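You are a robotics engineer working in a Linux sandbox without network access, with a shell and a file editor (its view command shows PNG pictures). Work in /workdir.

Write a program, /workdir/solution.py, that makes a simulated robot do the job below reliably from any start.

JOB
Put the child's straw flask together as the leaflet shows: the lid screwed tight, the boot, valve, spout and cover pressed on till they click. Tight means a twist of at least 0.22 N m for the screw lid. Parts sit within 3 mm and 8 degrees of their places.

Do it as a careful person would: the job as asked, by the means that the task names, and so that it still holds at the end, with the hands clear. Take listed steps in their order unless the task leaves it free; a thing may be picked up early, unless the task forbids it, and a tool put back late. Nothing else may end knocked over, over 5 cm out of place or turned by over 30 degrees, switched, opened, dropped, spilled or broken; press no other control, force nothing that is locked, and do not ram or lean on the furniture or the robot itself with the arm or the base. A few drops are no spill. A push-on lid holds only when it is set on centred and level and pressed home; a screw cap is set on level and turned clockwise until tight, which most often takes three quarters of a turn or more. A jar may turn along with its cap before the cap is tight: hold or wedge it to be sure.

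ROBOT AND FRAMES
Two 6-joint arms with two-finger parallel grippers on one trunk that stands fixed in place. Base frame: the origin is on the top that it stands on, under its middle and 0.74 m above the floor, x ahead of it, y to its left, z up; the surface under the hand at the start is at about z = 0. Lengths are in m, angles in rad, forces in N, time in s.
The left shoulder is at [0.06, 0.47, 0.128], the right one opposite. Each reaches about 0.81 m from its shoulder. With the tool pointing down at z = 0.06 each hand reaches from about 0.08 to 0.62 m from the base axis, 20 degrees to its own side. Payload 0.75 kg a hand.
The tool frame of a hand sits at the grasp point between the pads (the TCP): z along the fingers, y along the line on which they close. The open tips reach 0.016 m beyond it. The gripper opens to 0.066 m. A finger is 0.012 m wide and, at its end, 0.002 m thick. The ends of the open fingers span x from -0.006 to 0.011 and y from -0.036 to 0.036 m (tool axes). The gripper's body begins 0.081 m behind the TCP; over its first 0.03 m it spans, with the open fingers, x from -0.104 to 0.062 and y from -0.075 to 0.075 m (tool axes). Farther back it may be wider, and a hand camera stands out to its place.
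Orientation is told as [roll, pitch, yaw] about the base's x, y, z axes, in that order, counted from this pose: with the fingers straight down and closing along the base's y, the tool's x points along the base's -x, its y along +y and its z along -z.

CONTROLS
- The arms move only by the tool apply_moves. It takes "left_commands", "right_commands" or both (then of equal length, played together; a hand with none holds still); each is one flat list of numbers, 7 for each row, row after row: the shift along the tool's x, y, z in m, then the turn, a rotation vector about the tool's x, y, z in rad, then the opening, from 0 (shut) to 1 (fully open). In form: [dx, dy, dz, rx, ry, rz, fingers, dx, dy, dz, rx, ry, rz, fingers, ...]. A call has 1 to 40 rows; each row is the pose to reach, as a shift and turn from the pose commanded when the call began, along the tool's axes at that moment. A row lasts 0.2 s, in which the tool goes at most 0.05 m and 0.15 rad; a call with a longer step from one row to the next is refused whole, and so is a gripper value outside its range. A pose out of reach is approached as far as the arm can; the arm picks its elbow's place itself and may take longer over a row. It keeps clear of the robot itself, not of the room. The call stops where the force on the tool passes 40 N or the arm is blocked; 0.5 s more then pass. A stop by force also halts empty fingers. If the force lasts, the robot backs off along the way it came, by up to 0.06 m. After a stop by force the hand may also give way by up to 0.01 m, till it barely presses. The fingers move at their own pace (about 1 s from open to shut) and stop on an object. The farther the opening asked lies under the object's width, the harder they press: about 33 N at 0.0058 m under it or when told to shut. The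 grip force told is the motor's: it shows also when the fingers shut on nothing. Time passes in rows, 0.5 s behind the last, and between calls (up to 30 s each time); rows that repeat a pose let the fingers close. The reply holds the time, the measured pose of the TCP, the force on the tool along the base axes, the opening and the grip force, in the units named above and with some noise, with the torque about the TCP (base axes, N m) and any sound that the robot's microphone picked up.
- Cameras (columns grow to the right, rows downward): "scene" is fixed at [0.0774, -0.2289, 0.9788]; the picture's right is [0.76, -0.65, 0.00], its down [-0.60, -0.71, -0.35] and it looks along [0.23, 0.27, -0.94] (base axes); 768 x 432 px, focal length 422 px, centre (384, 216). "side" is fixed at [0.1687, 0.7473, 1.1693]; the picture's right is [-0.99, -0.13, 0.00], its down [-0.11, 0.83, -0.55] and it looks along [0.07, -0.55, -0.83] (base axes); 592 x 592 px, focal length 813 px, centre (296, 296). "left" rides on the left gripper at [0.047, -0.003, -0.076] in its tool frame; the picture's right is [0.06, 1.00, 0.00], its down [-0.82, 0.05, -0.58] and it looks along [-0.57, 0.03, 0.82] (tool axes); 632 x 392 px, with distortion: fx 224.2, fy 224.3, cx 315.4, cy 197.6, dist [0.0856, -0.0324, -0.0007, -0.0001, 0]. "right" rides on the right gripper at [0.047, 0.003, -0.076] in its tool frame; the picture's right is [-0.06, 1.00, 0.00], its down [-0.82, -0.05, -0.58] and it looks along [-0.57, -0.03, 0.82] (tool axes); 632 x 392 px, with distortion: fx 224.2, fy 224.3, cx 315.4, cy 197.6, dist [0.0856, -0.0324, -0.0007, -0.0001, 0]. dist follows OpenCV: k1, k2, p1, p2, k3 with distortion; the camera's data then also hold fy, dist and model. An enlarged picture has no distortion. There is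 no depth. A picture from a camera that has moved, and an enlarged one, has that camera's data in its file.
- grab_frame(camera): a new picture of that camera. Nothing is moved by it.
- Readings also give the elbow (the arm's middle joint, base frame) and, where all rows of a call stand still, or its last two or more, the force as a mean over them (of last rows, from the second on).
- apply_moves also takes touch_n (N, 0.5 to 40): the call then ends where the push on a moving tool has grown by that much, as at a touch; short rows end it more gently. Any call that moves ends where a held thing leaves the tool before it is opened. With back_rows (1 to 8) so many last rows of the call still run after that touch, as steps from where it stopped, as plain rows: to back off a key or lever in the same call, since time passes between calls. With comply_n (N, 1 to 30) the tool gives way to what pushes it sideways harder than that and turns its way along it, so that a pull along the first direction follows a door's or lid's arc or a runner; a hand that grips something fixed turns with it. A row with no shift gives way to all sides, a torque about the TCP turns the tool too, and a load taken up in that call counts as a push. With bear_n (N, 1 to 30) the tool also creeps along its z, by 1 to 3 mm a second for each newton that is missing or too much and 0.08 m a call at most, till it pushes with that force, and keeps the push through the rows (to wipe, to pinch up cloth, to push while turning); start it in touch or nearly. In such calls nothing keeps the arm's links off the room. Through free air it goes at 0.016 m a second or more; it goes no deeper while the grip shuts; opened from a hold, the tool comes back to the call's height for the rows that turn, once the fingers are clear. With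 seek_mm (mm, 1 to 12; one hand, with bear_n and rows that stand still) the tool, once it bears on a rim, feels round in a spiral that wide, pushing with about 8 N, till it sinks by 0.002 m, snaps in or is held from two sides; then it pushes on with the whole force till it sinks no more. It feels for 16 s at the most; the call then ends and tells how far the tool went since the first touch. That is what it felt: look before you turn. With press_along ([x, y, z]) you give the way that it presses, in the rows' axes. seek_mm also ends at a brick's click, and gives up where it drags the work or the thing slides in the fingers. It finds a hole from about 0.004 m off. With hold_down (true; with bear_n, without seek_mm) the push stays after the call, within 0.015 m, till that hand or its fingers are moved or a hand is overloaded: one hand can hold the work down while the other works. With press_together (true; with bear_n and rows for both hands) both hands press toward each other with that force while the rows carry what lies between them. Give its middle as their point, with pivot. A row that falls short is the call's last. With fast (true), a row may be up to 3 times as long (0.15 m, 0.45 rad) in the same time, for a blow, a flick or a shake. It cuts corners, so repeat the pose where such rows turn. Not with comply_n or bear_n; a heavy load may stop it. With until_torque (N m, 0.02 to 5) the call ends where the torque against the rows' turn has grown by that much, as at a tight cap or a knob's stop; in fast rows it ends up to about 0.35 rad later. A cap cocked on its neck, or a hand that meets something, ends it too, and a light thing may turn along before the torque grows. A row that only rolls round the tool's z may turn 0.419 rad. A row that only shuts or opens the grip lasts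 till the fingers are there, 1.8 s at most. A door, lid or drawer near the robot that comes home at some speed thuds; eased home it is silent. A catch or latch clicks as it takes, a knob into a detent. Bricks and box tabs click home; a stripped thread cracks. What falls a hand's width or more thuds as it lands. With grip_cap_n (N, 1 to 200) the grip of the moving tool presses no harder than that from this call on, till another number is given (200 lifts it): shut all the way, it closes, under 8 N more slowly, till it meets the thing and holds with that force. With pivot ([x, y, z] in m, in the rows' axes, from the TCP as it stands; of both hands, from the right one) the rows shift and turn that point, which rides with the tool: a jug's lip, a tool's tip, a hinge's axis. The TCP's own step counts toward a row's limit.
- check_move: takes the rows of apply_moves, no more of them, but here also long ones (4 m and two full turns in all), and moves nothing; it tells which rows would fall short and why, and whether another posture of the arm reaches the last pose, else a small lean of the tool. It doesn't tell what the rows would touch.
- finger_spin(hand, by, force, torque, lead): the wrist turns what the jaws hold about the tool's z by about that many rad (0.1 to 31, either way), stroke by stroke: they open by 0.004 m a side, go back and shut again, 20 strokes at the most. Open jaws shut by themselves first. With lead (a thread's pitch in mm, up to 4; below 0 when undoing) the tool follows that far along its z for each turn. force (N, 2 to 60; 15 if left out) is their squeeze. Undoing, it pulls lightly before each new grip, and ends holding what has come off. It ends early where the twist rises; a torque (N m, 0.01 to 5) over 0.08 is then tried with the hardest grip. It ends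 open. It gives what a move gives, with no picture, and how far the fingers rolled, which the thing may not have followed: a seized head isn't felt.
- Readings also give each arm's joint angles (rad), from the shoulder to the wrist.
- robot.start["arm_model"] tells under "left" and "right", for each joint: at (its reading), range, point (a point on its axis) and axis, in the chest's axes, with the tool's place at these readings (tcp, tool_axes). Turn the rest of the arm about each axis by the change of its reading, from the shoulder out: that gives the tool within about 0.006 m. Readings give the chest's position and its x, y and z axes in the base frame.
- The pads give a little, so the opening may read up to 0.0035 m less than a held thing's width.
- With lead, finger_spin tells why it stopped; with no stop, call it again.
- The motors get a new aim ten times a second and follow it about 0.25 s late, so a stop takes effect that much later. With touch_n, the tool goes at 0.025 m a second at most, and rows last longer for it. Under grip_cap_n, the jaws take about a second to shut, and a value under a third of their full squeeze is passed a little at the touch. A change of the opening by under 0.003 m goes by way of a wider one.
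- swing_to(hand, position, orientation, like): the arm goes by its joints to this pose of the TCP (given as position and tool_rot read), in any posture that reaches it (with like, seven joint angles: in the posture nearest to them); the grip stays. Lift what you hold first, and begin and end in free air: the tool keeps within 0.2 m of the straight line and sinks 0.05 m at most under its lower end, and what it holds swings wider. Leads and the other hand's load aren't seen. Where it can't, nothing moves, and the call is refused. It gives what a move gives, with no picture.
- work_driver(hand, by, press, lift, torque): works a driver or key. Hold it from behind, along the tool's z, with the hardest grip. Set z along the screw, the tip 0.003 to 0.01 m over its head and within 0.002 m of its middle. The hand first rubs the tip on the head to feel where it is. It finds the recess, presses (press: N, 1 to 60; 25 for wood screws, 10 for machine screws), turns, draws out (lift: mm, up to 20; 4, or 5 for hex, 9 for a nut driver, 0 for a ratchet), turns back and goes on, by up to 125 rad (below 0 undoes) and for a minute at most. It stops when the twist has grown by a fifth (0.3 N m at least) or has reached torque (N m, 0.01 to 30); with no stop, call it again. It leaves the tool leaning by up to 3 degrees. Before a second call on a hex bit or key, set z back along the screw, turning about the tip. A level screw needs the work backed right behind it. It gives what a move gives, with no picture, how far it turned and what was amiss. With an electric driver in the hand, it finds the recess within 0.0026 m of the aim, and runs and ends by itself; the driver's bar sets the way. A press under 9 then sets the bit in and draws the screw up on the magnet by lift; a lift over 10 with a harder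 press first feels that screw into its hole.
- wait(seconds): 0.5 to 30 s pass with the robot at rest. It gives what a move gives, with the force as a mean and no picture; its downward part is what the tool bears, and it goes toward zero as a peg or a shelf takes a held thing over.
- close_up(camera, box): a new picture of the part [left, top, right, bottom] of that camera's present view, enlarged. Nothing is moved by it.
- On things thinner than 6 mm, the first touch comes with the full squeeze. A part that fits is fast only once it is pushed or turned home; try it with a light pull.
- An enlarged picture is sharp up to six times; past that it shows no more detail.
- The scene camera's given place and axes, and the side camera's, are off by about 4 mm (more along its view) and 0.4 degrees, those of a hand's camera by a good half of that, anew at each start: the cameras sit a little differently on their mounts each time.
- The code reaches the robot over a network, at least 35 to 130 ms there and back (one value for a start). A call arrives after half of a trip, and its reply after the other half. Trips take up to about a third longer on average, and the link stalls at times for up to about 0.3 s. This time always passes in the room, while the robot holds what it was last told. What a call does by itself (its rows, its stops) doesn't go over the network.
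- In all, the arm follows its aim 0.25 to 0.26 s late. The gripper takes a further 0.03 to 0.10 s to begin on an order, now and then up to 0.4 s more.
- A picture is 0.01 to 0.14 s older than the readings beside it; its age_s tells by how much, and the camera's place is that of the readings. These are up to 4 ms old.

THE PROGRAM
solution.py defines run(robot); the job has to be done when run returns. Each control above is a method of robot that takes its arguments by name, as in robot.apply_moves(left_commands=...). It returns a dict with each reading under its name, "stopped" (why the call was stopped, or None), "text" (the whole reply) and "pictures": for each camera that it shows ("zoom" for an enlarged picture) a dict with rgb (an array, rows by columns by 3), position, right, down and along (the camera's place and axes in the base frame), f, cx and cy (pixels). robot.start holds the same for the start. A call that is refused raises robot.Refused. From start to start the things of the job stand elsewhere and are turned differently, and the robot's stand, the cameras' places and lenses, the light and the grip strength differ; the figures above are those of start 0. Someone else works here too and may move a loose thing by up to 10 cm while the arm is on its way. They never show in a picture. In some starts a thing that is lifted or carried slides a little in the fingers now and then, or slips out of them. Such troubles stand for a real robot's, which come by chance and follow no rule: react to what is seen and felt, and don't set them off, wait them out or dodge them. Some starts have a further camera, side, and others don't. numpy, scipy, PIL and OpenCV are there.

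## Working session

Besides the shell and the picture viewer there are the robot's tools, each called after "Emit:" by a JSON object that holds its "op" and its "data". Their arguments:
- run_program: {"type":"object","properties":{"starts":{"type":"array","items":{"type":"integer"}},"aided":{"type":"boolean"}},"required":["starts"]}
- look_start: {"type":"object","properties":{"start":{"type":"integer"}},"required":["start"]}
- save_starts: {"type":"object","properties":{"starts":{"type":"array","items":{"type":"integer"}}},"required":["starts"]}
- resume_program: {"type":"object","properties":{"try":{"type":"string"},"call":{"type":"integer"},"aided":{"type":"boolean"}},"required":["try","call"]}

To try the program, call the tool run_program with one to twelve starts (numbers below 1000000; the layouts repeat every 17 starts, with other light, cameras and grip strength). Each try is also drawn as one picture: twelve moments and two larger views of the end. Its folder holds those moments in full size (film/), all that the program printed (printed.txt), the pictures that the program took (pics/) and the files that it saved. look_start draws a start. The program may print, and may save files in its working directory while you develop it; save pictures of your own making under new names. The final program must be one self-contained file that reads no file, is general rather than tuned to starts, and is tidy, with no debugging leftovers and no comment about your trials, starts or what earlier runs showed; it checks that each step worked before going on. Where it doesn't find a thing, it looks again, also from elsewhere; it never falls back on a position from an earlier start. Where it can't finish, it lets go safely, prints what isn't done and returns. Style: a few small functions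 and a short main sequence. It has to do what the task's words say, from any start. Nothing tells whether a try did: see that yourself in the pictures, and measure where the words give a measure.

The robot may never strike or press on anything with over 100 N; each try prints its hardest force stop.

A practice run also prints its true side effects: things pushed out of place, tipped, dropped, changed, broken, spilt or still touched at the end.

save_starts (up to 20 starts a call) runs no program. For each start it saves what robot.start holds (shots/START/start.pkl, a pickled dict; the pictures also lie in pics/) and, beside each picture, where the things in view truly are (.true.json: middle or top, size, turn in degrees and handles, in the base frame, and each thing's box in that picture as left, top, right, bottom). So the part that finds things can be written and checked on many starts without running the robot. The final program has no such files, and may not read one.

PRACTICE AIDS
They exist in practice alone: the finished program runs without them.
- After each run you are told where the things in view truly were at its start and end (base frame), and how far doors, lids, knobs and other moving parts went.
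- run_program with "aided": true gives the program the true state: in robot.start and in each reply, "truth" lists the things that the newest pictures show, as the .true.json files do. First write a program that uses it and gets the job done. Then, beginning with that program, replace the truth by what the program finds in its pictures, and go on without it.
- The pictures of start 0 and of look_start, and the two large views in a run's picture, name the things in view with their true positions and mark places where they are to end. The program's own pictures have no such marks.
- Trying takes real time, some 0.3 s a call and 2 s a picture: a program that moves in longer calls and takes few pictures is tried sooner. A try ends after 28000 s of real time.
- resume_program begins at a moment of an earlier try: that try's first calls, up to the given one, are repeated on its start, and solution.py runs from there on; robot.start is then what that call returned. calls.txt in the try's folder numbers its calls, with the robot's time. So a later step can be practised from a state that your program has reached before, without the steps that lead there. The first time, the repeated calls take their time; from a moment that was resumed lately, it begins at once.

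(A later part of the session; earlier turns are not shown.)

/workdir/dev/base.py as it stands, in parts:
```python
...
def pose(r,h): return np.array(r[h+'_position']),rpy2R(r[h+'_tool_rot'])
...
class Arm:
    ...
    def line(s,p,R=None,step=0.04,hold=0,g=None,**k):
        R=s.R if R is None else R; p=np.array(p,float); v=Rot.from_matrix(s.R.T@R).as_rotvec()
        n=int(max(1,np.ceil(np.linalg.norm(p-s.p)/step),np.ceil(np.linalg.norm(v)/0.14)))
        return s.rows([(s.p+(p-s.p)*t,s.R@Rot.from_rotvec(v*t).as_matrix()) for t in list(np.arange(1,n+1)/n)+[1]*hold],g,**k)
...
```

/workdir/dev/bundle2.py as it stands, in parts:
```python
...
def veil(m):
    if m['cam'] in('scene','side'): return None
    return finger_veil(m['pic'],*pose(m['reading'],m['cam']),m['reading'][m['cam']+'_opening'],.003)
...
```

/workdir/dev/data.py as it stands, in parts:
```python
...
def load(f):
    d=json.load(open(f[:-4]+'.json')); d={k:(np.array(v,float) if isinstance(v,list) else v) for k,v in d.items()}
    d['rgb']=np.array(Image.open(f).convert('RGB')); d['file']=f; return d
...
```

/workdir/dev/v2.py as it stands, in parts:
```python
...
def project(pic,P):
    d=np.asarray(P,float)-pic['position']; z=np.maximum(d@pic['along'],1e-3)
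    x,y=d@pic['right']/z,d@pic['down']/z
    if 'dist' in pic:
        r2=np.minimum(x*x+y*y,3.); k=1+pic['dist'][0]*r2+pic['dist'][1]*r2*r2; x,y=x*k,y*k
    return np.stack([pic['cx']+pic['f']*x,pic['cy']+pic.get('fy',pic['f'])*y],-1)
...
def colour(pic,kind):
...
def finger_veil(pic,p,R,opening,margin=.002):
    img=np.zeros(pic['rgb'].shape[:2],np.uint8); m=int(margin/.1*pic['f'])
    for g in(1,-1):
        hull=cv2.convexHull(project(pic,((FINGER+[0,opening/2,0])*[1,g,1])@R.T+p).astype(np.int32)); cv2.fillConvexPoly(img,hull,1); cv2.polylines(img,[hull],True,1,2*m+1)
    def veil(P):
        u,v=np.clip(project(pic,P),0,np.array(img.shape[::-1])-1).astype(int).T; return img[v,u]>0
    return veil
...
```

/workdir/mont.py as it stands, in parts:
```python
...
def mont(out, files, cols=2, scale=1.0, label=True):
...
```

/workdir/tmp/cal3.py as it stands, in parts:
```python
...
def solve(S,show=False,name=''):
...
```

```bash
mkdir -p /workdir/src; cd /workdir/src; cat > a_head.py <<'E'
"""Assemble a child's straw flask: boot, flask, ring, seal, lid, straw, spout, valve, cover."""
import cv2
import numpy as np
from scipy.spatial.transform import Rotation

UP = np.array([0., 0., 1.])
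LEVEL = np.eye(3)


class Trouble(Exception):
    """A step did not work out."""


def unit(v):
    return v / (np.linalg.norm(v, axis=-1, keepdims=True) + 1e-12)


def turn(v):
    return Rotation.from_rotvec(v).as_matrix()


def angle(R):
    return Rotation.from_matrix(R).as_rotvec()


def ry(a):
    return np.array([[np.cos(a), 0, np.sin(a)], [0, 1, 0], [-np.sin(a), 0, np.cos(a)]])


def rz(a):
    return np.array([[np.cos(a), -np.sin(a), 0], [np.sin(a), np.cos(a), 0], [0, 0, 1]])


def ramp(x, low, high):
    return np.clip((x - low) / (high - low), 0, 1)


def between(a, b):
    """The shortest rotation that takes the direction a to the direction b."""
    axis = np.cross(a, b)
    return turn(unit(axis) * np.arctan2(np.linalg.norm(axis), a @ b))

E
cat > b_shapes.py <<'E'

# ---------------------------------------------------------------- the parts

class Shape:
    """A turned part: its outline as (radius, height) in mm, each stretch led by its colour."""

    def __init__(self, *outline):
        corners, tints = [], []
        for item in outline:
            if isinstance(item, str):
                tint = item
            else:
                tints += [tint] * bool(corners)
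                corners.append(item)
        self.corners = np.array(corners) / 1000
        self.steps = np.diff(self.corners, axis=0)
        self.tints = np.array(tints + [''])
        self.radius, self.height = self.corners.max(0)

    def hit(self, o, R, eye, rays):
        """How far each ray from the eye goes to the part at (o, R), and the stretch it meets (-1: none)."""
        p, d = (eye - o) @ R, rays @ R
        (r0, z0), (dr, dz) = self.corners[:-1].T, self.steps.T
        dz = np.where(abs(dz) < 1e-5, 1e-5, dz)
        s0, s1 = (p[2] - z0) / dz, d[:, 2:] / dz
        a0, a1 = r0 + dr * s0, dr * s1
        a = (d[:, :2] ** 2).sum(1)[:, None] - a1 * a1 + 1e-18
        b = (d[:, :2] @ p[:2])[:, None] - a0 * a1
        disc = b * b - a * (p[:2] @ p[:2] - a0 * a0)
        t = (np.sqrt(abs(disc)) * np.array([1, -1])[:, None, None] - b) / a
        t = np.where((disc > 0) & (t > 0) & (abs(s0 + s1 * t - .5) <= .5), t, 9.).min(0)
        return t.min(1), np.where(t.min(1) < 9, t.argmin(1), -1)

    def contours(self, o, R, eye, spacing):
        """Points and tangents on the part's circles and on the outlines of its walls."""
        e = (eye - o) @ R
        facing, rows = np.arctan2(e[1], e[0]), []
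        for (r, z), (dr, dz) in zip(self.corners, self.steps):
            n = int(np.clip(2 * np.pi * r / spacing, 16, 160)) * (r > 0)
            rows += [(facing + 2 * np.pi * k / n, r, z, 0, 1, 0) for k in range(n)]
            c = (r + dr / dz * (e[2] - z)) / np.hypot(*e[:2]) if dz > 1e-4 else 2
            n = int(np.hypot(dr, dz) / spacing) * (abs(c) < 1)
            rows += [(facing + side * np.arccos(c), r + dr * (k + .5) / n, z + dz * (k + .5) / n, dr, 0, dz)
                     for k in range(n) for side in (1, -1)]
        a, r, z, out, around, up = np.array(rows).T
        c, s = np.cos(a), np.sin(a)
        tangents = np.column_stack([out * c - around * s, out * s + around * c, up])
        return np.column_stack([r * c, r * s, z]) @ R.T + o, unit(tangents) @ R.T

    def edges(self, o, R, pic, veil=None, spacing=8):
        """The edges that pic would show: points, pixels, pixel normals and the colours on either side."""
        eye = pic['position']
        pixel = np.linalg.norm(o + R[:, 2] * self.height / 2 - eye) / pic['f']
        P, T = self.contours(o, R, eye, spacing * pixel)
        side = unit(np.cross(T, P - eye))
        (ta, a), (tb, b), (_, wide_a), (_, wide_b) = (
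            self.hit(o, R, eye, unit(P + side * g - eye)) for g in (4e-5, -4e-5, .6 * spacing * pixel, -.6 * spacing * pixel))
        plus, minus, n = self.tints[a], self.tints[b], unit(self.steps)
        sharp = (abs(ta - tb) > .003) | ((n[a] * n[b]).sum(1) < .85) | (plus != minus)
        uv = project(pic, P)
        N = unit(project(pic, P + T * 1e-4) - uv)[:, ::-1] * [1, -1]
        N *= np.sign(((project(pic, P + side * 1e-4) - uv) * N).sum(1))[:, None]
        border = (plus != minus) & (self.tints[wide_a] == plus) & (self.tints[wide_b] == minus)
        seen = sharp & (np.maximum(ta, tb) > np.linalg.norm(P - eye, axis=1) - 6e-4) & (np.maximum(a, b) >= 0)
        seen &= in_view(pic, uv, 3)
        if veil:
            seen &= ~veil(P)
        return {k: v[seen] for k, v in dict(P=P, uv=uv, N=N, plus=plus, minus=minus, border=border).items()}

    def hull(self, o, R):
        a = np.linspace(0, 2 * np.pi, 16, endpoint=False)
        return np.array([(r * np.cos(b), r * np.sin(b), z) for r, z in self.corners for b in a]) @ R.T + o


SHAPES = dict(
    boot=Shape('dark', (0, 0), (30, 0), (31, 1), (31, 21.6), (30.6, 22), (29.4, 22), (27.9, 18.3), (27.9, 4), (0, 4)),
    flask=Shape('teal', (0, 0), (26.5, 0), (27.5, .6), (27.5, 87.7), (26.5, 90), 'steel', (20.1, 90), (20.1, 104.1),
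                (21.2, 104.9), (21.2, 114), (20.1, 114.8), (20.1, 116), (18.5, 116), 'black', (18.5, 5), (0, 5)),
    ring=Shape('orange', (22.2, 0), (27.5, 0), (27.5, 9.3), (26.8, 10), (22.8, 10), (21.8, 9), (21.8, 1.1), (22.2, 0)),
    seal=Shape('white', (7.3, 0), (15, 0), (16.9, 2), (16.9, 8.6), (21, 8.6), (21, 12), (8.8, 12), (7.3, 10), (7.3, 0)),
    lid=Shape('yellow', (0, 0), (27, 0), (28, .9), (28, 24.3), (27.4, 25), (24.65, 25), (24.65, 30.5), (23.7, 32),
              (7.2, 32), (7.2, 37.4), (6.6, 38), (5.35, 38), (3.9, 35.3), (3.9, 20), (0, 20)),
    straw=Shape('green', (0, 0), (2.6, 0), (3.6, 2), (3.6, 121.3), (7, 121.3), (7, 129), (6.2, 130), (2.4, 130),
                (2.4, 100), (0, 100)),
    spout=Shape('blue', (0, 0), (10.5, 0), (10.5, 16), (5.5, 21), (5, 31), (4, 33), (2, 33), (2, 20), (0, 20)),
    valve=Shape('red', (0, 0), (6, 0), (6, 11), (5, 12), (0, 12)),
    cover=Shape('orange', (0, 0), (27, 0), (28, .8), (28, 42), (26.8, 46), (0, 46)))

E
cat > c_vision.py <<'E'

# ---------------------------------------------------------------- seeing

HUES = dict(orange=(15, 13, .4), yellow=(43, 14, .62), red=(-2, 14, .5),      # hue, its spread, least saturation
            green=(118, 32, .3), teal=(175, 28, .22), blue=(218, 20, .5))
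FINGER = np.array([(7, 0, 16.7), (7, 2, 16.7), (-2.7, 0, 16.7), (-2.7, 2, 16.7),      # one finger's corners, shut
                   (25, 6.5, -60), (25, 31, -60), (-27.4, 6.5, -60), (-27.4, 31, -60)]) / 1000


def project(pic, P):
    d = P - pic['position']
    z = np.maximum(d @ pic['along'], 1e-3)
    x, y = d @ pic['right'] / z, d @ pic['down'] / z
    k1, k2 = pic.get('dist', (0, 0))[:2]
    r2 = np.minimum(x * x + y * y, 3.)
    k = 1 + k1 * r2 + k2 * r2 * r2
    return np.stack([pic['cx'] + pic['f'] * x * k, pic['cy'] + pic.get('fy', pic['f']) * y * k], -1)


def in_view(pic, uv, margin):
    return (uv > margin).all(-1) & (uv < np.array(pic['rgb'].shape[1::-1]) - margin - 1).all(-1)


def shrunk(pic, scale):
    small = {k: pic[k] for k in ('position', 'right', 'down', 'along', 'dist') if k in pic}
    small.update({k: pic[k] * scale for k in ('f', 'fy', 'cx', 'cy') if k in pic})
    small['rgb'] = cv2.resize(pic['rgb'], None, fx=scale, fy=scale, interpolation=cv2.INTER_AREA)
    return small


def layer(pic, tint):
    """How much each pixel has this tint, from 0 to 1; 'soft' is the smoothed picture itself."""
    if tint not in pic:
        im = cv2.GaussianBlur(pic['rgb'].astype(np.float32), (0, 0), .8)
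        r, g, b = np.moveaxis(im, 2, 0)
        value, cool = im.max(2), (b + 3) / (r + 3)
        chroma = value - im.min(2)
        if tint in HUES:
            hue, spread, least = HUES[tint]
            off = abs((np.degrees(np.arctan2(1.732 * (g - b), 2 * r - g - b)) - hue + 180) % 360 - 180)
            im = ramp(off, spread + 6, spread - 2) * ramp(chroma / (value + 12) - least, -.1, .1) * ramp(chroma, 12, 25)
        elif tint == 'dark':
            im = ramp(value, 115, 75) * ramp(cool, .82, .98)
        elif tint == 'black':
            im = ramp(value, 65, 35)
        elif tint == 'white':
            im = ramp(cool - np.median(cool[value >= np.median(value)]), 0, .15) * ramp(value, 50, 90)
        elif tint != 'soft':
            im = 0 * value
        pic[tint] = im
    return pic[tint]


def search(pic, shape, o, R, spread, veil=None, depths=(1,)):
    """Slide the part's edges over the picture within spread of o; the best match as (score, place)."""
    eye, middle = pic['position'], o + R[:, 2] * shape.height / 2
    depth = (middle - eye) @ pic['along']
    small = shrunk(pic, min(1, 60 / (pic['f'] / depth * 2 * max(shape.radius, .014))))
    im = layer(small, 'soft')
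    g = cv2.Sobel(im, -1, 1, 0, scale=1 / 8) + 1j * cv2.Sobel(im, -1, 0, 1, scale=1 / 8)
    g = (g * g).sum(2)
    g = g / (abs(g) + .25 * (im.mean(2) + 10))
    tints = sorted(set(shape.tints) - {'', 'steel'})
    maps = [g.real, g.imag] + [layer(small, t) for t in tints]
    reach = int(spread * small['f'] / depth) + 1
    stack = np.dstack([cv2.GaussianBlur(m.astype(np.float32), (0, 0), 1) for m in maps])
    stack = cv2.copyMakeBorder(stack, *[reach + 4] * 4, cv2.BORDER_CONSTANT)
    best = 0, o
    for k in depths:
        at = o + (middle - eye) * (k - 1)
        e = shape.edges(at, R, small, veil, 3)
        if e['border'].sum() < 8:
            continue
        low = e['uv'].min(0).astype(int) - 4
        size = e['uv'].max(0).astype(int) + 5 - low
        stamp = np.zeros((size[1], size[0], len(maps)), np.float32)
        weight = np.where(e['border'], 1, .4)
        facing = (e['N'] @ [1, 1j]) ** 2 * weight / weight.sum()
        marks = [(0, 0, facing.real), (1, 0, facing.imag)] + [
            (2 + i, side * 2.5, side * e['border'] * (1. * (e['plus'] == t) - (e['minus'] == t)) / e['border'].sum() / 2)
            for i, t in enumerate(tints) for side in (1, -1)]
        for channel, out, values in marks:
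            u, v = (e['uv'] + out * e['N'] - low).astype(int).T
            np.add.at(stamp[..., channel], (v, u), values)
        window = stack[low[1] + 4:, low[0] + 4:][:size[1] + 2 * reach, :size[0] + 2 * reach]
        _, score, _, (u, v) = cv2.minMaxLoc(cv2.matchTemplate(window, stamp, cv2.TM_CCORR))
        if score > best[0]:
            best = score, at + ((u - reach) * pic['right'] + (v - reach) * pic['down']) * depth * k / small['f']
    return best


def across(image, e, t):
    """The image along each edge point's normal, at the offsets t."""
    at = (e['uv'][:, None] + e['N'][:, None] * t[:, None] - .5).astype(np.float32)
    return cv2.remap(image, at[..., 0], at[..., 1], cv2.INTER_LINEAR, borderMode=cv2.BORDER_REPLICATE)


def offsets(pic, e, reach):
    """How far from each expected edge point the picture has an edge, and how much to trust it."""
    t = np.arange(-1.5 * reach - 1, 1.5 * reach + 1.01, .5)
    im = across(layer(pic, 'soft'), e, t)
    edge = np.linalg.norm(np.gradient(im, t, axis=1), axis=2) / np.sqrt(im.mean((1, 2)) + 10)[:, None]
    gain = np.exp(-.5 * (t / reach) ** 2) * np.ones_like(edge)
    for tint in set(e['plus']) | set(e['minus']):
        rise = np.gradient(across(layer(pic, tint), e, t), t, axis=1) * (1. * (e['plus'] == tint) - (e['minus'] == tint))[:, None]
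        gain *= 1 + 20 * np.clip(rise, 0, .15) * (reach > 3)
    peaks = (edge[:, 1:-1] >= edge[:, :-2]) & (edge[:, 1:-1] >= edge[:, 2:])
    k, i = np.argmax((np.sqrt(edge) * gain)[:, 1:-1] * peaks, 1) + 1, np.arange(len(edge))
    a, b, c = edge[i, k - 1], edge[i, k], edge[i, k + 1]
    return (t[k] + np.clip(.25 * (a - c) / np.minimum(a - 2 * b + c, -1e-9), -.5, .5),
            ramp(b, .2, 1) * peaks[i, k - 1] * np.where(e['border'], 1, .4))


def slopes(pic, e):
    """Pixels that each edge point moves along its normal for a shift of one metre along x, y and z."""
    return np.column_stack([((project(pic, e['P'] + d) - e['uv']) * e['N']).sum(1) / 1e-5 for d in np.eye(3) * 1e-5])


def fit(pic, shape, o, R, lean, veil=None, reaches=(14, 14, 10, 7, 5, 3, 3, 2, 2)):
    """Bend the pose (o, R) of a part onto the picture's edges; lean is how far its axis may be off.

    Gives the share of its outline that was found, its pose, and the information matrix of
    (shift of o, turn about R's x and y).
    """
    axis, prior = R[:, 2], np.diag(1 / np.array([.02, .02, .02, lean, lean]) ** 2)
    for reach in reaches:
        e = shape.edges(o, R, pic, veil)
        if e['border'].sum() < 12:
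            return 0, o, R, prior
        off, trust = offsets(pic, e, reach)
        g = slopes(pic, e)
        J = np.column_stack([g, np.cross(e['P'] - o, g) @ R[:, :2]])
        back, x = np.r_[0, 0, 0, np.cross(R[:, 2], axis) @ R[:, :2]], np.zeros(5)
        for width in (1, .6, .4, .3):
            weighted = J.T * trust / (1 + ((off - J @ x) / (reach * width)) ** 2) ** 2 / (reach / 2 + .5) ** 2
            x = np.linalg.solve(weighted @ J + prior, weighted @ off + prior @ back)
        o, R = o + x[:3], turn(R[:, :2] @ x[3:]) @ R
    found = (abs(off - J @ x) < 1.2) & (trust > .1)
    return found[e['border']].mean(), o, R, weighted @ J


def locate(pic, shape, o, R, spread, lean, veil=None):
    """Search for a part about (o, R) and fit it; the result is that of fit."""
    depth = (o + R[:, 2] * shape.height - pic['position']) @ pic['along']
    steps = int(np.clip(spread / depth / .04, 1, 4))
    for reach, count in ((spread, steps), (.003, 1)):
        _, o = search(pic, shape, o, R, reach, veil, 1.04 ** np.arange(-count, count + 1))
    return fit(pic, shape, o, R, lean, veil)

E
cd /workdir; cat > dev/build.py <<'E'
import glob
open('/workdir/dev/flask.py','w').write(''.join(open(f).read() for f in sorted(glob.glob('/workdir/src/[a-z]_*.py'))).rstrip()+'\n')
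E
python3 dev/build.py; cat > tmp/t1.py <<'E'
import sys,time,pickle,collections; sys.path[:0]=['/workdir/dev','/workdir']
from flask import *; import v2; from base import pose
np.set_printoptions(precision=2,suppress=True,linewidth=200)
V,out=pickle.load(open('tmp/bundle2.pkl','rb')); rng=np.random.default_rng(0); res=collections.defaultdict(list); t0=time.time(); bad=[]
for i,m in enumerate(V):
    if m['cam'] in('scene','side'): continue
    if len(sys.argv)>1 and m['n'] not in sys.argv: continue
    pic=dict(m['pic']); ve=v2.finger_veil(pic,*pose(m['reading'],m['cam']),m['reading'][m['cam']+'_opening'],.003); S=SHAPES[m['n']]
    good=m['score']>.6; mid=m['o']+m['R'][:,2]*S.height/2
    R=turn(rng.normal(0,.02,3))@m['R'] if good else np.eye(3); o=mid+rng.normal(0,.004,3)-R[:,2]*S.height/2 if good else m['o0']
    s,o,R,H=locate(pic,S,o,R,.012 if good else .025,.05,ve); d=np.linalg.norm(o+R[:,2]*S.height/2-mid)*1e3
    res[m['n']].append((s,d,np.degrees(np.linalg.norm(np.cross(R[:,2],m['R'][:,2])))))
    if s<.6 or d>1: print(i,m['n'],m['pitch'],'old %.2f new %.2f d %.1f tilt %.1f'%(m['score'],*res[m['n']][-1]))
for n,r in res.items(): print(n,len(r),np.percentile(np.array(r),[10,50,90],axis=0).T.ravel())
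print((time.time()-t0)/sum(map(len,res.values())))
E
python3 tmp/t1.py
```

```text
18 boot 0 old 0.81 new 0.96 d 2.5 tilt 3.6
27 seal 0.5 old 0.47 new 0.84 d 2.9 tilt 3.4
28 seal 0.9 old 0.36 new 0.74 d 10.8 tilt 3.0
29 straw 0 old 0.68 new 0.72 d 15.0 tilt 3.1
30 straw 0 old 0.62 new 0.89 d 2.1 tilt 1.7
31 straw 0 old 0.19 new 0.71 d 11.2 tilt 5.5
32 straw 0.5 old 0.85 new 0.91 d 1.4 tilt 0.6
36 flask 0 old 0.46 new 0.54 d 9.9 tilt 6.2
37 flask 0 old 0.17 new 0.97 d 15.5 tilt 13.6
75 seal 0.5 old 0.35 new 0.57 d 0.6 tilt 3.2
78 straw 0 old 0.34 new 0.86 d 11.4 tilt 10.1
86 lid 0 old 0.55 new 0.98 d 4.7 tilt 8.6
127 seal 0.5 old 0.51 new 0.86 d 2.8 tilt 3.3
130 straw 0 old 0.66 new 0.88 d 3.6 tilt 3.4
131 straw 0.5 old 0.88 new 0.92 d 1.1 tilt 0.2
132 flask 0 old 0.93 new 0.67 d 3.2 tilt 1.9
133 flask 0 old 0.53 new 0.72 d 15.3 tilt 4.2
137 lid 0 old 0.61 new 0.61 d 3.5 tilt 5.3
138 lid 0 old 0.63 new 0.51 d 1.6 tilt 1.5
179 straw 0 old 0.41 new 0.86 d 4.6 tilt 3.8
180 straw 0 old 0.43 new 0.86 d 2.4 tilt 2.1
182 straw 0.5 old 0.89 new 0.92 d 1.1 tilt 0.1
184 flask 0 old 0.56 new 0.97 d 2.7 tilt 4.3
187 flask 0 old 0.32 new 0.98 d 17.5 tilt 2.2
188 flask 0 old 0.84 new 0.49 d 1.9 tilt 1.3
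197 straw 0.45 old 0.92 new 0.95 d 2.0 tilt 0.5
202 lid 0 old 0.81 new 0.82 d 1.1 tilt 1.3
213 boot 0 old 0.70 new 0.96 d 3.3 tilt 3.3
214 boot 0.45 old 0.74 new 0.85 d 3.6 tilt 1.7
218 seal 0.45 old 0.30 new 0.88 d 13.2 tilt 10.3
219 seal 0.85 old 0.28 new 0.85 d 25.5 tilt 7.4
220 straw 0 old 0.85 new 0.90 d 1.6 tilt 1.0
boot 26 [0.69 0.89 0.99 0.24 0.34 1.59 0.13 0.31 1.34]
ring 14 [0.79 0.86 0.96 0.01 0.04 0.07 0.01 0.01 0.16]
seal 15 [ 0.77  0.86  0.9   0.01  0.12 12.28  0.07  0.16  5.84]
straw 18 [ 0.79  0.86  0.92  0.73  1.5  11.25  0.21  0.63  4.28]
flask 28 [ 0.7   0.95  0.98  0.03  0.08 11.52  0.01  0.06  4.22]
valve 10 [0.98 0.99 1.   0.01 0.02 0.04 0.04 0.08 0.13]
cover 24 [0.93 0.97 0.99 0.03 0.05 0.06 0.01 0.02 0.04]
lid 12 [0.61 0.87 0.97 0.11 0.6  3.33 0.05 0.7  5.14]
spout 11 [0.98 1.   1.   0.05 0.06 0.09 0.02 0.03 0.04]
0.16499407985542394
```

```bash
cd /workdir; cat > dev/dbg.py <<'E'
import numpy as np,cv2
from PIL import Image
def draw(pic,S,o,R,veil=None,img=None,col=None):
    img=pic['rgb'].copy() if img is None else img
    e=S.edges(o,R,pic,veil,5)
    for p,ou in zip(e['uv']-.5,e['border']): cv2.circle(img,(int(p[0]*8),int(p[1]*8)),7,col or((255,0,255) if ou else (0,255,255)),-1,cv2.LINE_AA,3)
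    return img
E
sed -i 's/^    if s<.6 or d>1: print/    if i in (36,132,133,188,137,138): bad.append(Image.fromarray(draw(pic,S,o,R,ve)))\n    if 0: print/; s/^from flask import \*;/from dbg import *; from mont import mont; from flask import *;/' tmp/t1.py; echo "mont('tmp/a.png',bad,2,.9)" >> tmp/t1.py; rm -f tmp/a.png; python3 tmp/t1.py
```

```text
boot 26 [0.69 0.89 0.99 0.24 0.34 1.59 0.13 0.31 1.34]
ring 14 [0.79 0.86 0.96 0.01 0.04 0.07 0.01 0.01 0.16]
seal 15 [ 0.77  0.86  0.9   0.01  0.12 12.28  0.07  0.16  5.84]
straw 18 [ 0.79  0.86  0.92  0.73  1.5  11.25  0.21  0.63  4.28]
flask 28 [ 0.7   0.95  0.98  0.03  0.08 11.52  0.01  0.06  4.22]
valve 10 [0.98 0.99 1.   0.01 0.02 0.04 0.04 0.08 0.13]
cover 24 [0.93 0.97 0.99 0.03 0.05 0.06 0.01 0.02 0.04]
lid 12 [0.61 0.87 0.97 0.11 0.6  3.33 0.05 0.7  5.14]
spout 11 [0.98 1.   1.   0.05 0.06 0.09 0.02 0.03 0.04]
0.17046184328537953
```

View /workdir/tmp/a.png

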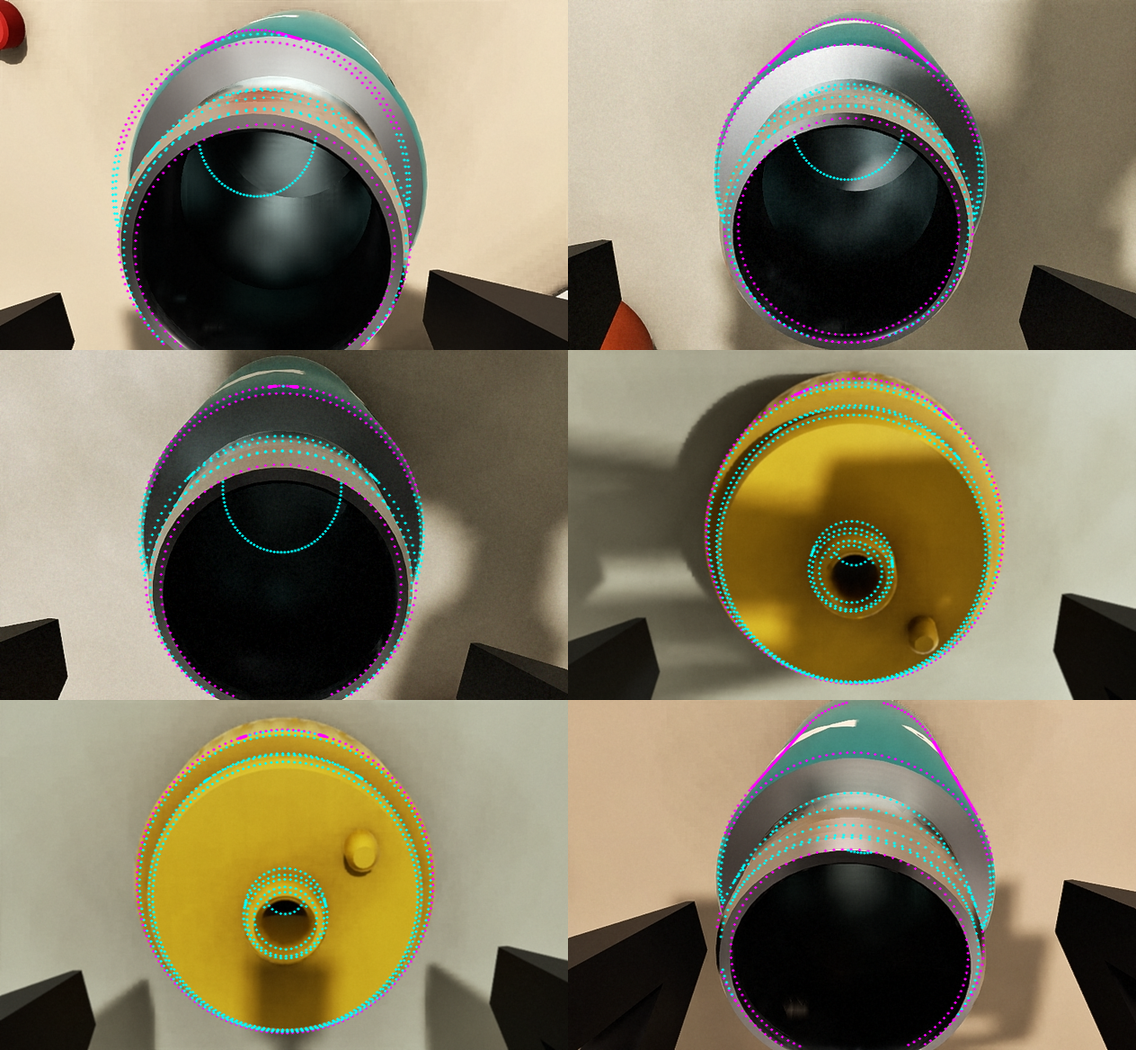

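```bash
cd /workdir; python3 - <<'E'
s=open('src/c_vision.py').read()
a=s.index('def locate(')
s=s[:a]+'''def locate(pic, shape, o, R, spread, lean, veil=None):
    """Search for a part about (o, R), under several leans if need be, and give the best fit."""
    middle = o + R[:, 2] * shape.height / 2
    depth = (o + R[:, 2] * shape.height - pic['position']) @ pic['along']
    steps, fits = int(np.clip(spread / depth / .04, 1, 4)), []
    leans = [(0, 0)] + [(k * np.cos(a), k * np.sin(a)) for k in (.025, .06, .1) if k < 2.5 * lean for a in np.arange(6) * 1.047]
    for x, y in leans:
        tilted = turn([x, y, 0]) @ R
        at = middle - tilted[:, 2] * shape.height / 2
        for reach, count in ((spread, steps), (.003, 1)):
            match, at = search(pic, shape, at, tilted, reach, veil, 1.04 ** np.arange(-count, count + 1))
        fits.append((match, at, tilted))
        if len(fits) == 1:
            first = fit(pic, shape, at, tilted, lean, veil)
            if first[0] > .9:
                return first
    others = sorted(fits[1:], key=lambda f: -f[0])[:4]
    return max([first] + [fit(pic, shape, at, tilted, lean, veil) for _, at, tilted in others], key=lambda f: f[0])

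'''
s=s.replace("return found[e['border']].mean(), o, R, weighted @ J","return np.average(found, weights=np.where(e['border'], 1, .2)), o, R, weighted @ J")
open('src/c_vision.py','w').write(s)
E
python3 dev/build.py; sed -i 's/    if 0: print/    if s<.75: print/' tmp/t1.py; python3 tmp/t1.py
```

```text
19 boot 0 old 0.60 new 0.61 d 0.1 tilt 1.9
28 seal 0.9 old 0.36 new 0.68 d 10.8 tilt 3.0
70 boot 0 old 0.69 new 0.64 d 0.5 tilt 0.6
73 boot 0.9 old 0.72 new 0.68 d 0.5 tilt 0.2
75 seal 0.5 old 0.35 new 0.55 d 0.6 tilt 3.2
120 boot 0 old 0.58 new 0.56 d 0.3 tilt 0.2
133 flask 0 old 0.53 new 0.67 d 15.3 tilt 4.2
138 lid 0 old 0.63 new 0.67 d 2.4 tilt 1.8
139 lid 0 old 0.62 new 0.61 d 0.3 tilt 1.9
189 boot 0.85 old 0.69 new 0.71 d 0.2 tilt 0.3
190 boot 0 old 0.71 new 0.66 d 0.4 tilt 1.0
225 lid 0 old 0.78 new 0.67 d 0.9 tilt 3.4
boot 26 [0.65 0.84 0.89 0.25 0.34 1.52 0.12 0.31 1.78]
ring 14 [0.76 0.83 0.91 0.02 0.05 0.07 0.   0.02 0.18]
seal 15 [ 0.72  0.82  0.88  0.06  0.15 12.27  0.07  0.47  5.84]
straw 18 [0.84 0.88 0.91 0.71 1.5  5.02 0.19 0.63 4.16]
flask 28 [0.87 0.92 0.94 0.02 0.06 9.95 0.01 0.05 2.81]
valve 10 [0.96 0.97 0.98 0.01 0.02 0.04 0.04 0.08 0.13]
cover 24 [0.93 0.96 0.99 0.03 0.05 0.06 0.01 0.02 0.04]
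lid 12 [0.67 0.86 0.91 0.11 0.31 4.27 0.05 0.97 8.09]
spout 11 [0.94 0.97 0.99 0.05 0.06 0.09 0.02 0.03 0.04]
0.7391922353189203
```

```bash
cd /workdir/src; cat >> c_vision.py <<'E'

def finger_veil(pic, p, R, opening):
    """A test for the points that the fingers of the hand at (p, R) cover in its picture."""
    covered = np.zeros(pic['rgb'].shape[:2], np.uint8)
    for side in (1, -1):
        hull = cv2.convexHull(project(pic, (FINGER + [0, opening / 2, 0]) * [1, side, 1] @ R.T + p).astype(np.int32))
        cv2.fillConvexPoly(covered, hull, 1)
        cv2.polylines(covered, [hull], True, 1, int(.025 * pic['f']))

    def veil(P):
        u, v = np.clip(project(pic, P), 0, np.array(covered.shape[::-1]) - 1).astype(int).T
        return covered[v, u] > 0
    return veil


def fingers_seen(pic, p, R, opening):
    """How far the fingers appear from where they are read, and the share of their outline found."""
    P, T, inside = [], [], []
    for side in (1, -1):
        corners = (FINGER + [0, opening / 2, 0]) * [1, side, 1] @ R.T + p
        for a, b, share in ((0, 2, .9), (2, 6, .35), (1, 5, .3)):
            for f in np.linspace(.1 * share, share, 10):
                P.append(corners[a] + f * (corners[b] - corners[a]))
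                T.append(corners[b] - corners[a])
                inside.append(corners.mean(0))
    P, T, inside = np.array(P), np.array(T), np.array(inside)
    N = unit(project(pic, P + T * .01) - project(pic, P))[:, ::-1] * [1, -1]
    N *= np.sign(((project(pic, inside) - project(pic, P)) * N).sum(1))[:, None]
    shift = np.zeros(3)
    for reach in (10, 10, 7, 5, 3, 2, 2):
        e = dict(P=P + shift, uv=project(pic, P + shift), N=N, plus=np.full(len(P), 'black'), minus=np.full(len(P), ''), border=True)
        (off, trust), J = offsets(pic, e, reach), slopes(pic, e)
        weighted = J.T * trust / (1 + (off / reach) ** 2) ** 2
        shift += np.linalg.solve(weighted @ J + LEVEL / .003 ** 2, weighted @ off - shift / .003 ** 2)
    return shift, np.mean((abs(off) < .8) & (trust > .1))

E
cd ..; python3 dev/build.py; cat > tmp/t2.py <<'E'
import sys,time,pickle; sys.path[:0]=['/workdir/dev','/workdir']
from flask import *; from base import pose
np.set_printoptions(precision=2,suppress=True,linewidth=200)
for m in pickle.load(open('tmp/fingers.pkl','rb')):
    h=m['cam']; p,R=pose(m['reading'],h); op=m['reading'][h+'_opening']
    if op<.03: continue
    s,k=fingers_seen(m['full'],p,R,op); s2,k2=fingers_seen(m['pic'],p,R,op); print(m['start'],h,op,s@R*1e3,round(k,2),s2@R*1e3,round(k2,2))
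for i in range(17):
    st=pickle.load(open(f'shots/{i}/start.pkl','rb'))
    for h in('left','right'):
        p,R=pose(st,h); s,k=fingers_seen(st['pictures'][h],p,R,st[h+'_opening']); print(i,h,s@R*1e3,round(k,2),end=' | ')
    print()
E
python3 tmp/t2.py
```

```text
12 left 0.066 [-0.09 -0.2  -0.47] 1.0 [-0.15 -0.11 -0.02] 0.6
12 left 0.0401 [0.12 0.13 0.05] 1.0 [0.01 0.13 0.61] 0.88
12 right 0.066 [ 0.73 -2.96 -2.45] 0.87 [-2.05 -0.9   4.92] 0.32
12 right 0.0401 [ 0.48 -3.01 -2.16] 0.97 [ 1.32  0.16 -1.9 ] 0.25
14 left 0.066 [-0.25  0.8  -1.26] 0.38 [ 0.43  0.78 -0.49] 0.35
14 left 0.0401 [ 0.75  0.72 -0.44] 0.98 [ 0.69  0.71 -0.02] 0.6
14 right 0.066 [ 0.24 -1.42 -0.34] 0.97 [ 0.24 -1.52  0.3 ] 0.63
14 right 0.0401 [ 0.22 -1.34 -0.44] 1.0 [ 0.04 -1.38  0.49] 0.82
9 left 0.0659 [ 2.76 -1.08 -4.53] 0.27 [-1.09  2.59  6.09] 0.38
9 left 0.04 [ 1.96 -1.09 -5.36] 0.13 [ 1.69 -1.09 -3.07] 0.42
9 right 0.0659 [-0.76  0.72 -0.48] 1.0 [-0.76  0.7   0.14] 0.73
9 right 0.04 [-0.74  1.04 -0.33] 0.98 [-0.83  1.02  0.3 ] 0.87
0 left [ 0.31  0.52 -2.58] 0.6 | 0 right [ 0.91 -1.   -2.81] 0.17 | 
1 left [-2.39 -0.86  1.53] 0.97 | 1 right [-0.78  0.25  0.24] 0.15 | 
2 left [ 0.51 -1.04 -1.23] 0.23 | 2 right [-1.28 -0.85 -0.51] 0.17 | 
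3 left [ 1.65  1.28 -3.12] 0.27 | 3 right [ 2.95  2.38 -5.34] 0.32 | 
4 left [-0.52 -1.58 -1.84] 0.9 | 4 right [ 0.85 -0.71  1.38] 0.98 | 
5 left [ 0.77  0.69 -3.79] 0.15 | 5 right [-0.36 -0.59 -0.43] 0.22 | 
6 left [-1.29 -0.7   0.46] 0.93 | 6 right [-2.83  0.61  3.8 ] 0.23 | 
7 left [-3.48 -1.59  1.13] 0.97 | 7 right [ 1.13 -0.97 -2.09] 0.22 | 
8 left [ 0.48  1.33 -1.9 ] 0.17 | 8 right [ 0.08 -1.22 -1.15] 0.15 | 
9 left [ 1.93 -1.66 -4.33] 0.25 | 9 right [-0.98  0.6  -0.38] 0.98 | 
10 left [ 0.92  1.58 -3.45] 0.82 | 10 right [ 0.02 -0.3   0.2 ] 1.0 | 
11 left [ 1.21  0.39 -4.03] 0.22 | 11 right [2.   0.22 1.12] 0.22 | 
12 left [-0.66  0.75 -0.37] 0.97 | 12 right [ 0.67 -2.84 -2.39] 0.95 | 
13 left [ 1.65  0.64 -4.15] 0.4 | 13 right [-1.13 -0.96  0.29] 0.97 | 
14 left [-0.14  0.15 -0.43] 0.92 | 14 right [ 0.09 -1.59 -0.16] 1.0 | 
15 left [-1.95 -0.21  1.18] 0.1 | 15 right [ 0.24  0.88 -4.71] 0.35 | 
16 left [ 1.22  0.24 -4.66] 0.33 | 16 right [-0.72  1.39 -2.82] 0.97 | 
```

```bash
cd /workdir; cat > tmp/t3.py <<'E'
import sys,time,pickle; sys.path[:0]=['/workdir/dev','/workdir']
from flask import *; from base import pose; from mont import mont; from PIL import Image
ims=[]
for i,h in((0,'right'),(2,'left'),(5,'left'),(9,'left'),(11,'right'),(15,'left')):
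    st=pickle.load(open(f'shots/{i}/start.pkl','rb')); p,R=pose(st,h); pic=st['pictures'][h]; s,k=fingers_seen(pic,p,R,.066)
    im=cv2.resize(pic['rgb'],None,fx=2,fy=2,interpolation=cv2.INTER_CUBIC)
    for sh,col in((0,(255,0,255)),(s,(0,255,0))):
      for side in(1,-1):
        c=(project(pic,(FINGER+[0,.033,0])*[1,side,1]@R.T+p+sh)*2).astype(int)
        for a,b in((0,2),(2,6),(1,5)): cv2.line(im,tuple(c[a]),tuple(c[b]),col,1)
    ims.append(Image.fromarray(im[220:520,320:940]))
mont('tmp/a.png',ims,2,1.)
E
rm -f tmp/a.png; python3 tmp/t3.py
```

```text
(no output)
```

View /workdir/tmp/a.png

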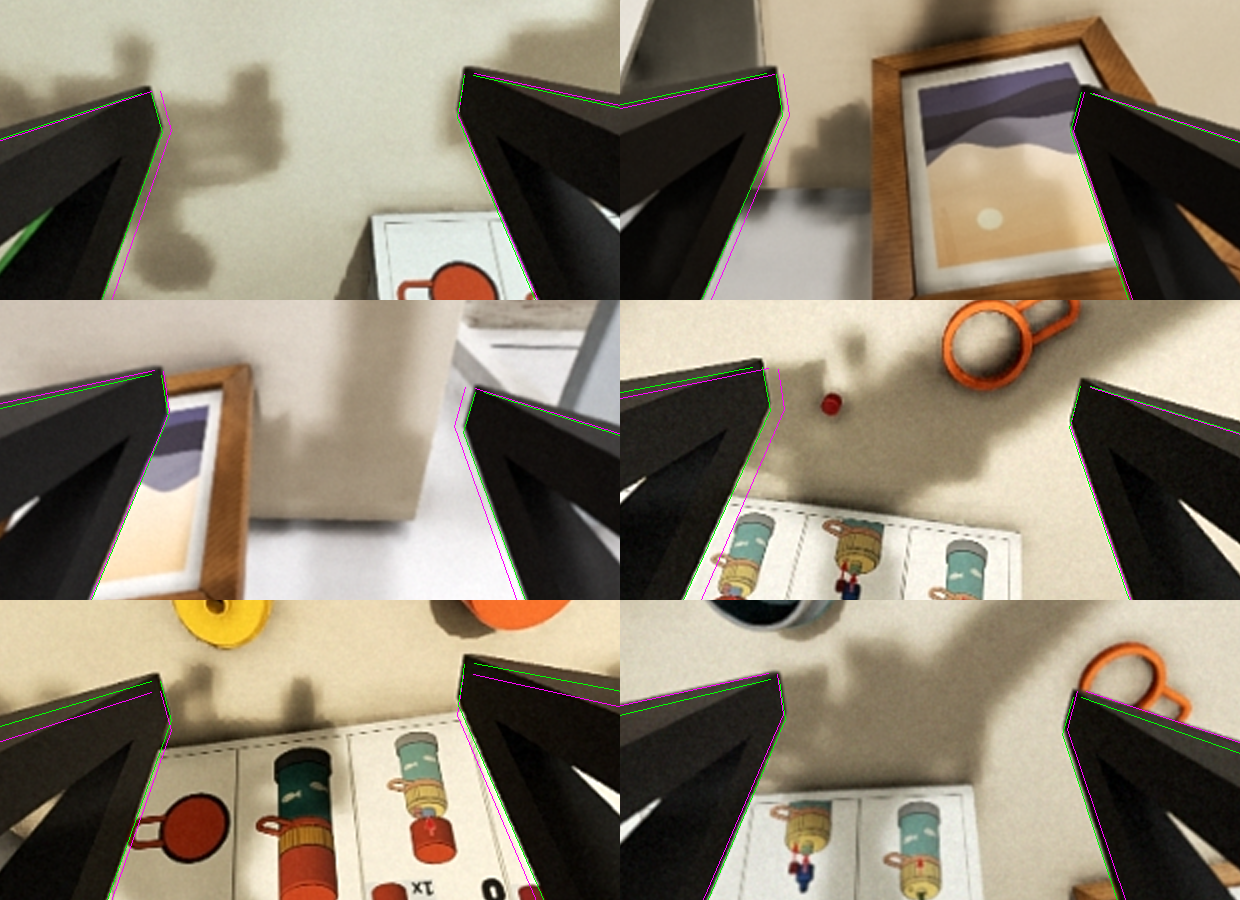

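```bash
cd /workdir; cat > tmp/t4.py <<'E'
import sys,time,pickle; sys.path[:0]=['/workdir/dev','/workdir']
from flask import *; from base import pose
np.set_printoptions(precision=2,suppress=True,linewidth=200)
def f(pic,p,R,op,sd):
    Q=[];T=[];S=[];I=[]
    for side in(1,-1):
        c=(FINGER+[0,op/2,0])*[1,side,1]
        for a,b,share in((0,2,.9),(2,6,.35),(1,5,.3)):
            for t in np.linspace(.1*share,share,10): Q.append(c[a]+t*(c[b]-c[a])); T.append(c[b]-c[a]); S.append(side); I.append(c.mean(0))
    Q,T,S,I=map(np.array,(Q,T,S,I)); C=np.array([.047,0,-.076])
    def pts(x): return ((Q+np.outer(S,[0,x[6],0])+np.outer(S,[x[7],0,x[8]])-C)@turn(x[3:6]).T+C+x[:3])@R.T+p
    x=np.zeros(9); P=pts(x); N=unit(project(pic,P+T@R.T*.01)-project(pic,P))[:,::-1]*[1,-1]; N*=np.sign(((project(pic,I@R.T+p)-project(pic,P))*N).sum(1))[:,None]
    for reach in(14,14,10,10,10,7,7,7,5,5,5,3,3,3,2,2):
        uv=project(pic,pts(x)); e=dict(uv=uv,N=N,plus=np.full(len(P),'black'),minus=np.full(len(P),''),border=True); off,tr=offsets(pic,e,reach)
        J=np.array([((project(pic,pts(x+d))-uv)*N).sum(1)/1e-6 for d in np.eye(9)*1e-6]).T; W=J.T*tr/(1+(off/reach)**2)**2*4
        x+=np.linalg.solve(W@J+np.diag(1/sd**2),W@off-x/sd**2)
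    return x*1e3,np.mean(abs(off)<.8),off.reshape(6,10).mean(1)
for i in (0,2,5,9,11,12,15):
    st=pickle.load(open(f'shots/{i}/start.pkl','rb'))
    for h in('left','right'):
        p,R=pose(st,h); pic=st['pictures'][h]; print(i,h,pic['f'],pic['rgb'].shape,(pic['position']-p)@R*1e3,st[h+'_opening'])
        for sd in([3,3,3,5,5,5,.01,.01,.01],[3,3,3,30,30,30,.01,.01,.01],[3,3,3,5,5,5,2,1,1]): print('    ',*f(pic,p,R,st[h+'_opening'],np.array(sd)/1e3))
E
python3 tmp/t4.py
```

```text
0 left 224.2 (392, 632, 3) [ 46.44  -2.61 -76.3 ] 0.066
     [  1.1    0.15  -2.15  -1.52 -11.33  -4.08   0.     0.     0.  ] 0.5833333333333334 [-0.37  0.56 -1.45 -0.52  0.79 -1.85]
     [-15.49   6.26  -8.88  43.03 165.32  27.44   0.    -0.    -0.  ] 0.7 [-0.41  1.3   0.34 -0.18  0.16 -0.26]
     [-7.43  1.12 10.98  1.21  3.08 -0.94  5.04 -0.13  0.12] 0.7666666666666667 [-0.3   0.41  0.68 -0.26  0.25  0.42]
0 right 224.2 (392, 632, 3) [ 47.23   2.42 -75.3 ] 0.066
     [ 2.11 -0.44 -1.99  3.72 -9.75  3.5   0.   -0.   -0.  ] 0.4666666666666667 [-0.67  1.08  0.61 -0.48  0.73 -2.1 ]
     [-13.62  -0.82  -8.05   1.84 159.51   1.     0.    -0.    -0.  ] 0.7166666666666667 [-0.34  0.51 -0.03 -0.11  0.26  0.05]
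     [-6.44 -1.31 12.12  2.66  3.25 -1.74  5.34 -0.11  0.25] 0.8333333333333334 [-0.28  0.4   0.36 -0.24  0.29  0.23]
2 left 224.2 (392, 632, 3) [ 47.64  -3.4  -76.19] 0.0661
     [ 1.58 -1.16 -0.38  2.06 -9.01 -5.36  0.    0.    0.  ] 0.36666666666666664 [-0.62  1.08 -1.65 -0.59  0.88  0.53]
     [-14.4   -0.58  -6.61   5.94 164.49  -2.25   0.    -0.    -0.  ] 0.6666666666666666 [-0.2   0.64  0.04 -0.53  0.54  0.13]
     [-6.87 -0.32 13.75  4.12  4.27 -1.55  5.21 -0.02  0.2 ] 0.75 [-0.35  0.41  0.63 -0.31  0.32  0.64]
2 right 224.2 (392, 632, 3) [ 46.98   3.17 -75.61] 0.0661
     [  0.01  -0.38   0.55   2.88 -11.42   4.11   0.    -0.    -0.  ] 0.26666666666666666 [-0.79  1.    0.06 -0.67  0.94 -2.1 ]
     [-16.9    1.19  -5.56  15.06 168.46  14.29  -0.    -0.    -0.  ] 0.7 [-0.2  -0.22  0.   -0.31  0.38 -0.02]
     [-8.25 -1.24 13.99  2.68  1.49 -1.83  4.94 -0.31  0.28] 0.75 [-0.43  0.54  0.38 -0.31  0.34 -0.16]
5 left 224.2 (392, 632, 3) [ 46.84  -3.5  -76.19] 0.066
     [  1.79   0.48  -3.11  -2.02 -10.24  -0.27   0.     0.     0.  ] 0.3 [-0.67  1.16 -0.88 -0.63  1.05  1.07]
     [-13.59   0.86  -9.12   1.74 157.6   -0.55   0.    -0.     0.  ] 0.65 [-0.26  0.66  0.04 -0.38  1.25 -0.03]
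     [-6.75  1.33 11.53 -1.69  2.64  0.99  5.49 -0.03  0.08] 0.8 [-0.29  0.35  0.51 -0.32  0.35  0.3 ]
5 right 224.2 (392, 632, 3) [ 47.07   3.19 -75.48] 0.066
     [ 0.71 -0.13  0.41  0.39 -9.51  7.41  0.   -0.   -0.  ] 0.5666666666666667 [-0.57  0.8  -0.07 -0.53  0.79 -2.16]
     [-15.63   1.56  -5.99  12.56 167.14  18.41   0.    -0.    -0.  ] 0.6666666666666666 [-0.52  0.99  0.16 -0.21  0.34  0.18]
     [-6.86 -1.12 12.94  0.05  2.4   0.51  4.62  0.05 -0.18] 0.7666666666666667 [-0.28  0.35 -0.2  -0.33  0.39  0.11]
9 left 224.2 (392, 632, 3) [ 46.44  -2.46 -76.31] 0.0659
     [  3.35  -2.09  -3.47   0.05 -11.8   -7.84   0.     0.     0.  ] 0.4166666666666667 [-0.44  0.72 -1.45 -0.64  1.03 -0.63]
     [-11.48   2.04  -9.42  28.24 149.74  17.01   0.    -0.    -0.  ] 0.7166666666666667 [-0.31  1.07  0.28 -0.24  0.34 -0.29]
     [-5.31 -1.37 10.73  1.24  5.69 -0.01  5.45  0.05  0.16] 0.7666666666666667 [-0.27  0.3   0.07 -0.23  0.34  0.11]
9 right 224.2 (392, 632, 3) [ 47.22   2.56 -75.5 ] 0.0659
     [-0.95  0.96 -0.49 -0.33 -9.29  7.49  0.   -0.   -0.  ] 0.4166666666666667 [-0.65  1.27 -0.6  -0.54  0.81 -1.82]
     [-17.37   7.98  -6.63  52.35 163.76  42.51   0.    -0.    -0.  ] 0.5166666666666667 [-0.66  1.9   0.41 -0.03 -0.27 -0.24]
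     [-10.13   0.34  14.42   0.85   2.05  -1.02   5.53  -0.16   0.02] 0.7666666666666667 [-0.41  0.55  1.21 -0.35  0.41  0.52]
11 left 224.2 (392, 632, 3) [ 46.04  -2.31 -76.4 ] 0.066
     [ 2.53 -0.08 -3.14 -0.51 -9.86 -7.53  0.    0.    0.  ] 0.6 [-0.37  0.67 -1.59 -0.44  0.74 -0.99]
     [-13.28  -2.85  -9.46 -21.97 161.11 -21.12   0.     0.     0.  ] 0.7 [-0.21  1.01 -0.21 -0.31  1.3   0.08]
     [-5.72  0.88 10.33  0.18  3.41 -0.49  5.17  0.05  0.25] 0.8 [-0.27  0.33  0.52 -0.21  0.22  0.28]
11 right 224.2 (392, 632, 3) [ 47.37   2.56 -75.41] 0.066
     [ 2.7   0.22  1.85  5.11 -5.43 -8.11  0.    0.    0.  ] 0.5 [-0.53  0.72 -1.24 -0.43  0.9   1.09]
     [-11.74   0.43  -3.93   3.35 154.59   0.33   0.    -0.    -0.  ] 0.7 [-0.42 -0.01  0.05 -0.16  0.84  0.2 ]
     [-4.44  0.04 15.03  2.99  5.05 -2.15  4.77 -0.13  0.29] 0.8333333333333334 [-0.33  0.46  0.3  -0.24  0.28  0.32]
12 left 224.2 (392, 632, 3) [ 47.55  -2.24 -76.21] 0.066
     [ -2.55   0.53  -0.61  10.44   7.13 -27.71  -0.     0.     0.  ] 0.7 [ 0.23 -0.51 -0.46  0.28  0.   -0.22]
     [-11.66  14.53  -5.77 106.02 109.63  61.15   0.    -0.    -0.  ] 0.6833333333333333 [-0.83  0.88  0.78 -0.11  0.24 -0.05]
     [-5.41  2.49  3.51 12.68  3.59 -9.38  1.65 -0.59  1.71] 0.6833333333333333 [-0.34  0.52  0.72  0.09  0.04 -0.36]
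12 right 224.2 (392, 632, 3) [ 46.97   2.67 -75.39] 0.066
     [ 0.26 -2.87 -2.69  2.03  5.45 -3.32 -0.    0.    0.  ] 1.0 [ 0.05 -0.1  -0.    0.09 -0.08 -0.05]
     [-14.85  -5.13  -8.79 -16.8  157.5   -8.71   0.     0.     0.  ] 0.7 [-0.13  1.23  0.01 -0.39  1.38  0.29]
     [-2.16 -1.64  1.55 10.66  1.77 -5.18  1.47 -1.86  1.54] 0.8833333333333333 [-0.38  0.47  0.27  0.15 -0.23 -0.08]
15 left 224.2 (392, 632, 3) [ 47.74  -2.15 -76.61] 0.066
     [-1.26 -0.36  1.71 -0.11 -7.81 -2.26  0.    0.    0.  ] 0.31666666666666665 [-0.74  1.07  0.72 -0.7   1.07  1.38]
     [-17.21   0.39  -4.1    5.05 165.58   1.93   0.    -0.    -0.  ] 0.7166666666666667 [-0.34  1.38  0.1  -0.39  0.45 -0.18]
     [-8.85 -0.01 15.3  -0.33  1.49 -0.22  4.69  0.15  0.04] 0.8166666666666667 [-0.41  0.44 -0.38 -0.39  0.53  0.42]
15 right 224.2 (392, 632, 3) [ 46.82   2.61 -75.5 ] 0.066
     [  1.06   0.81  -4.26  -0.76 -10.36  -0.01   0.    -0.    -0.  ] 0.4166666666666667 [-0.61  0.87  0.46 -0.61  1.21  0.25]
     [-14.98   1.88 -10.4    5.91 162.79   8.13   0.    -0.    -0.  ] 0.7333333333333333 [-0.42  0.84  0.09 -0.17  0.45  0.03]
     [-8.14  0.46 10.66 -0.96  3.77  0.04  5.76 -0.01 -0.11] 0.7666666666666667 [-0.29  0.34  0.34 -0.3   0.34  0.71]
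```

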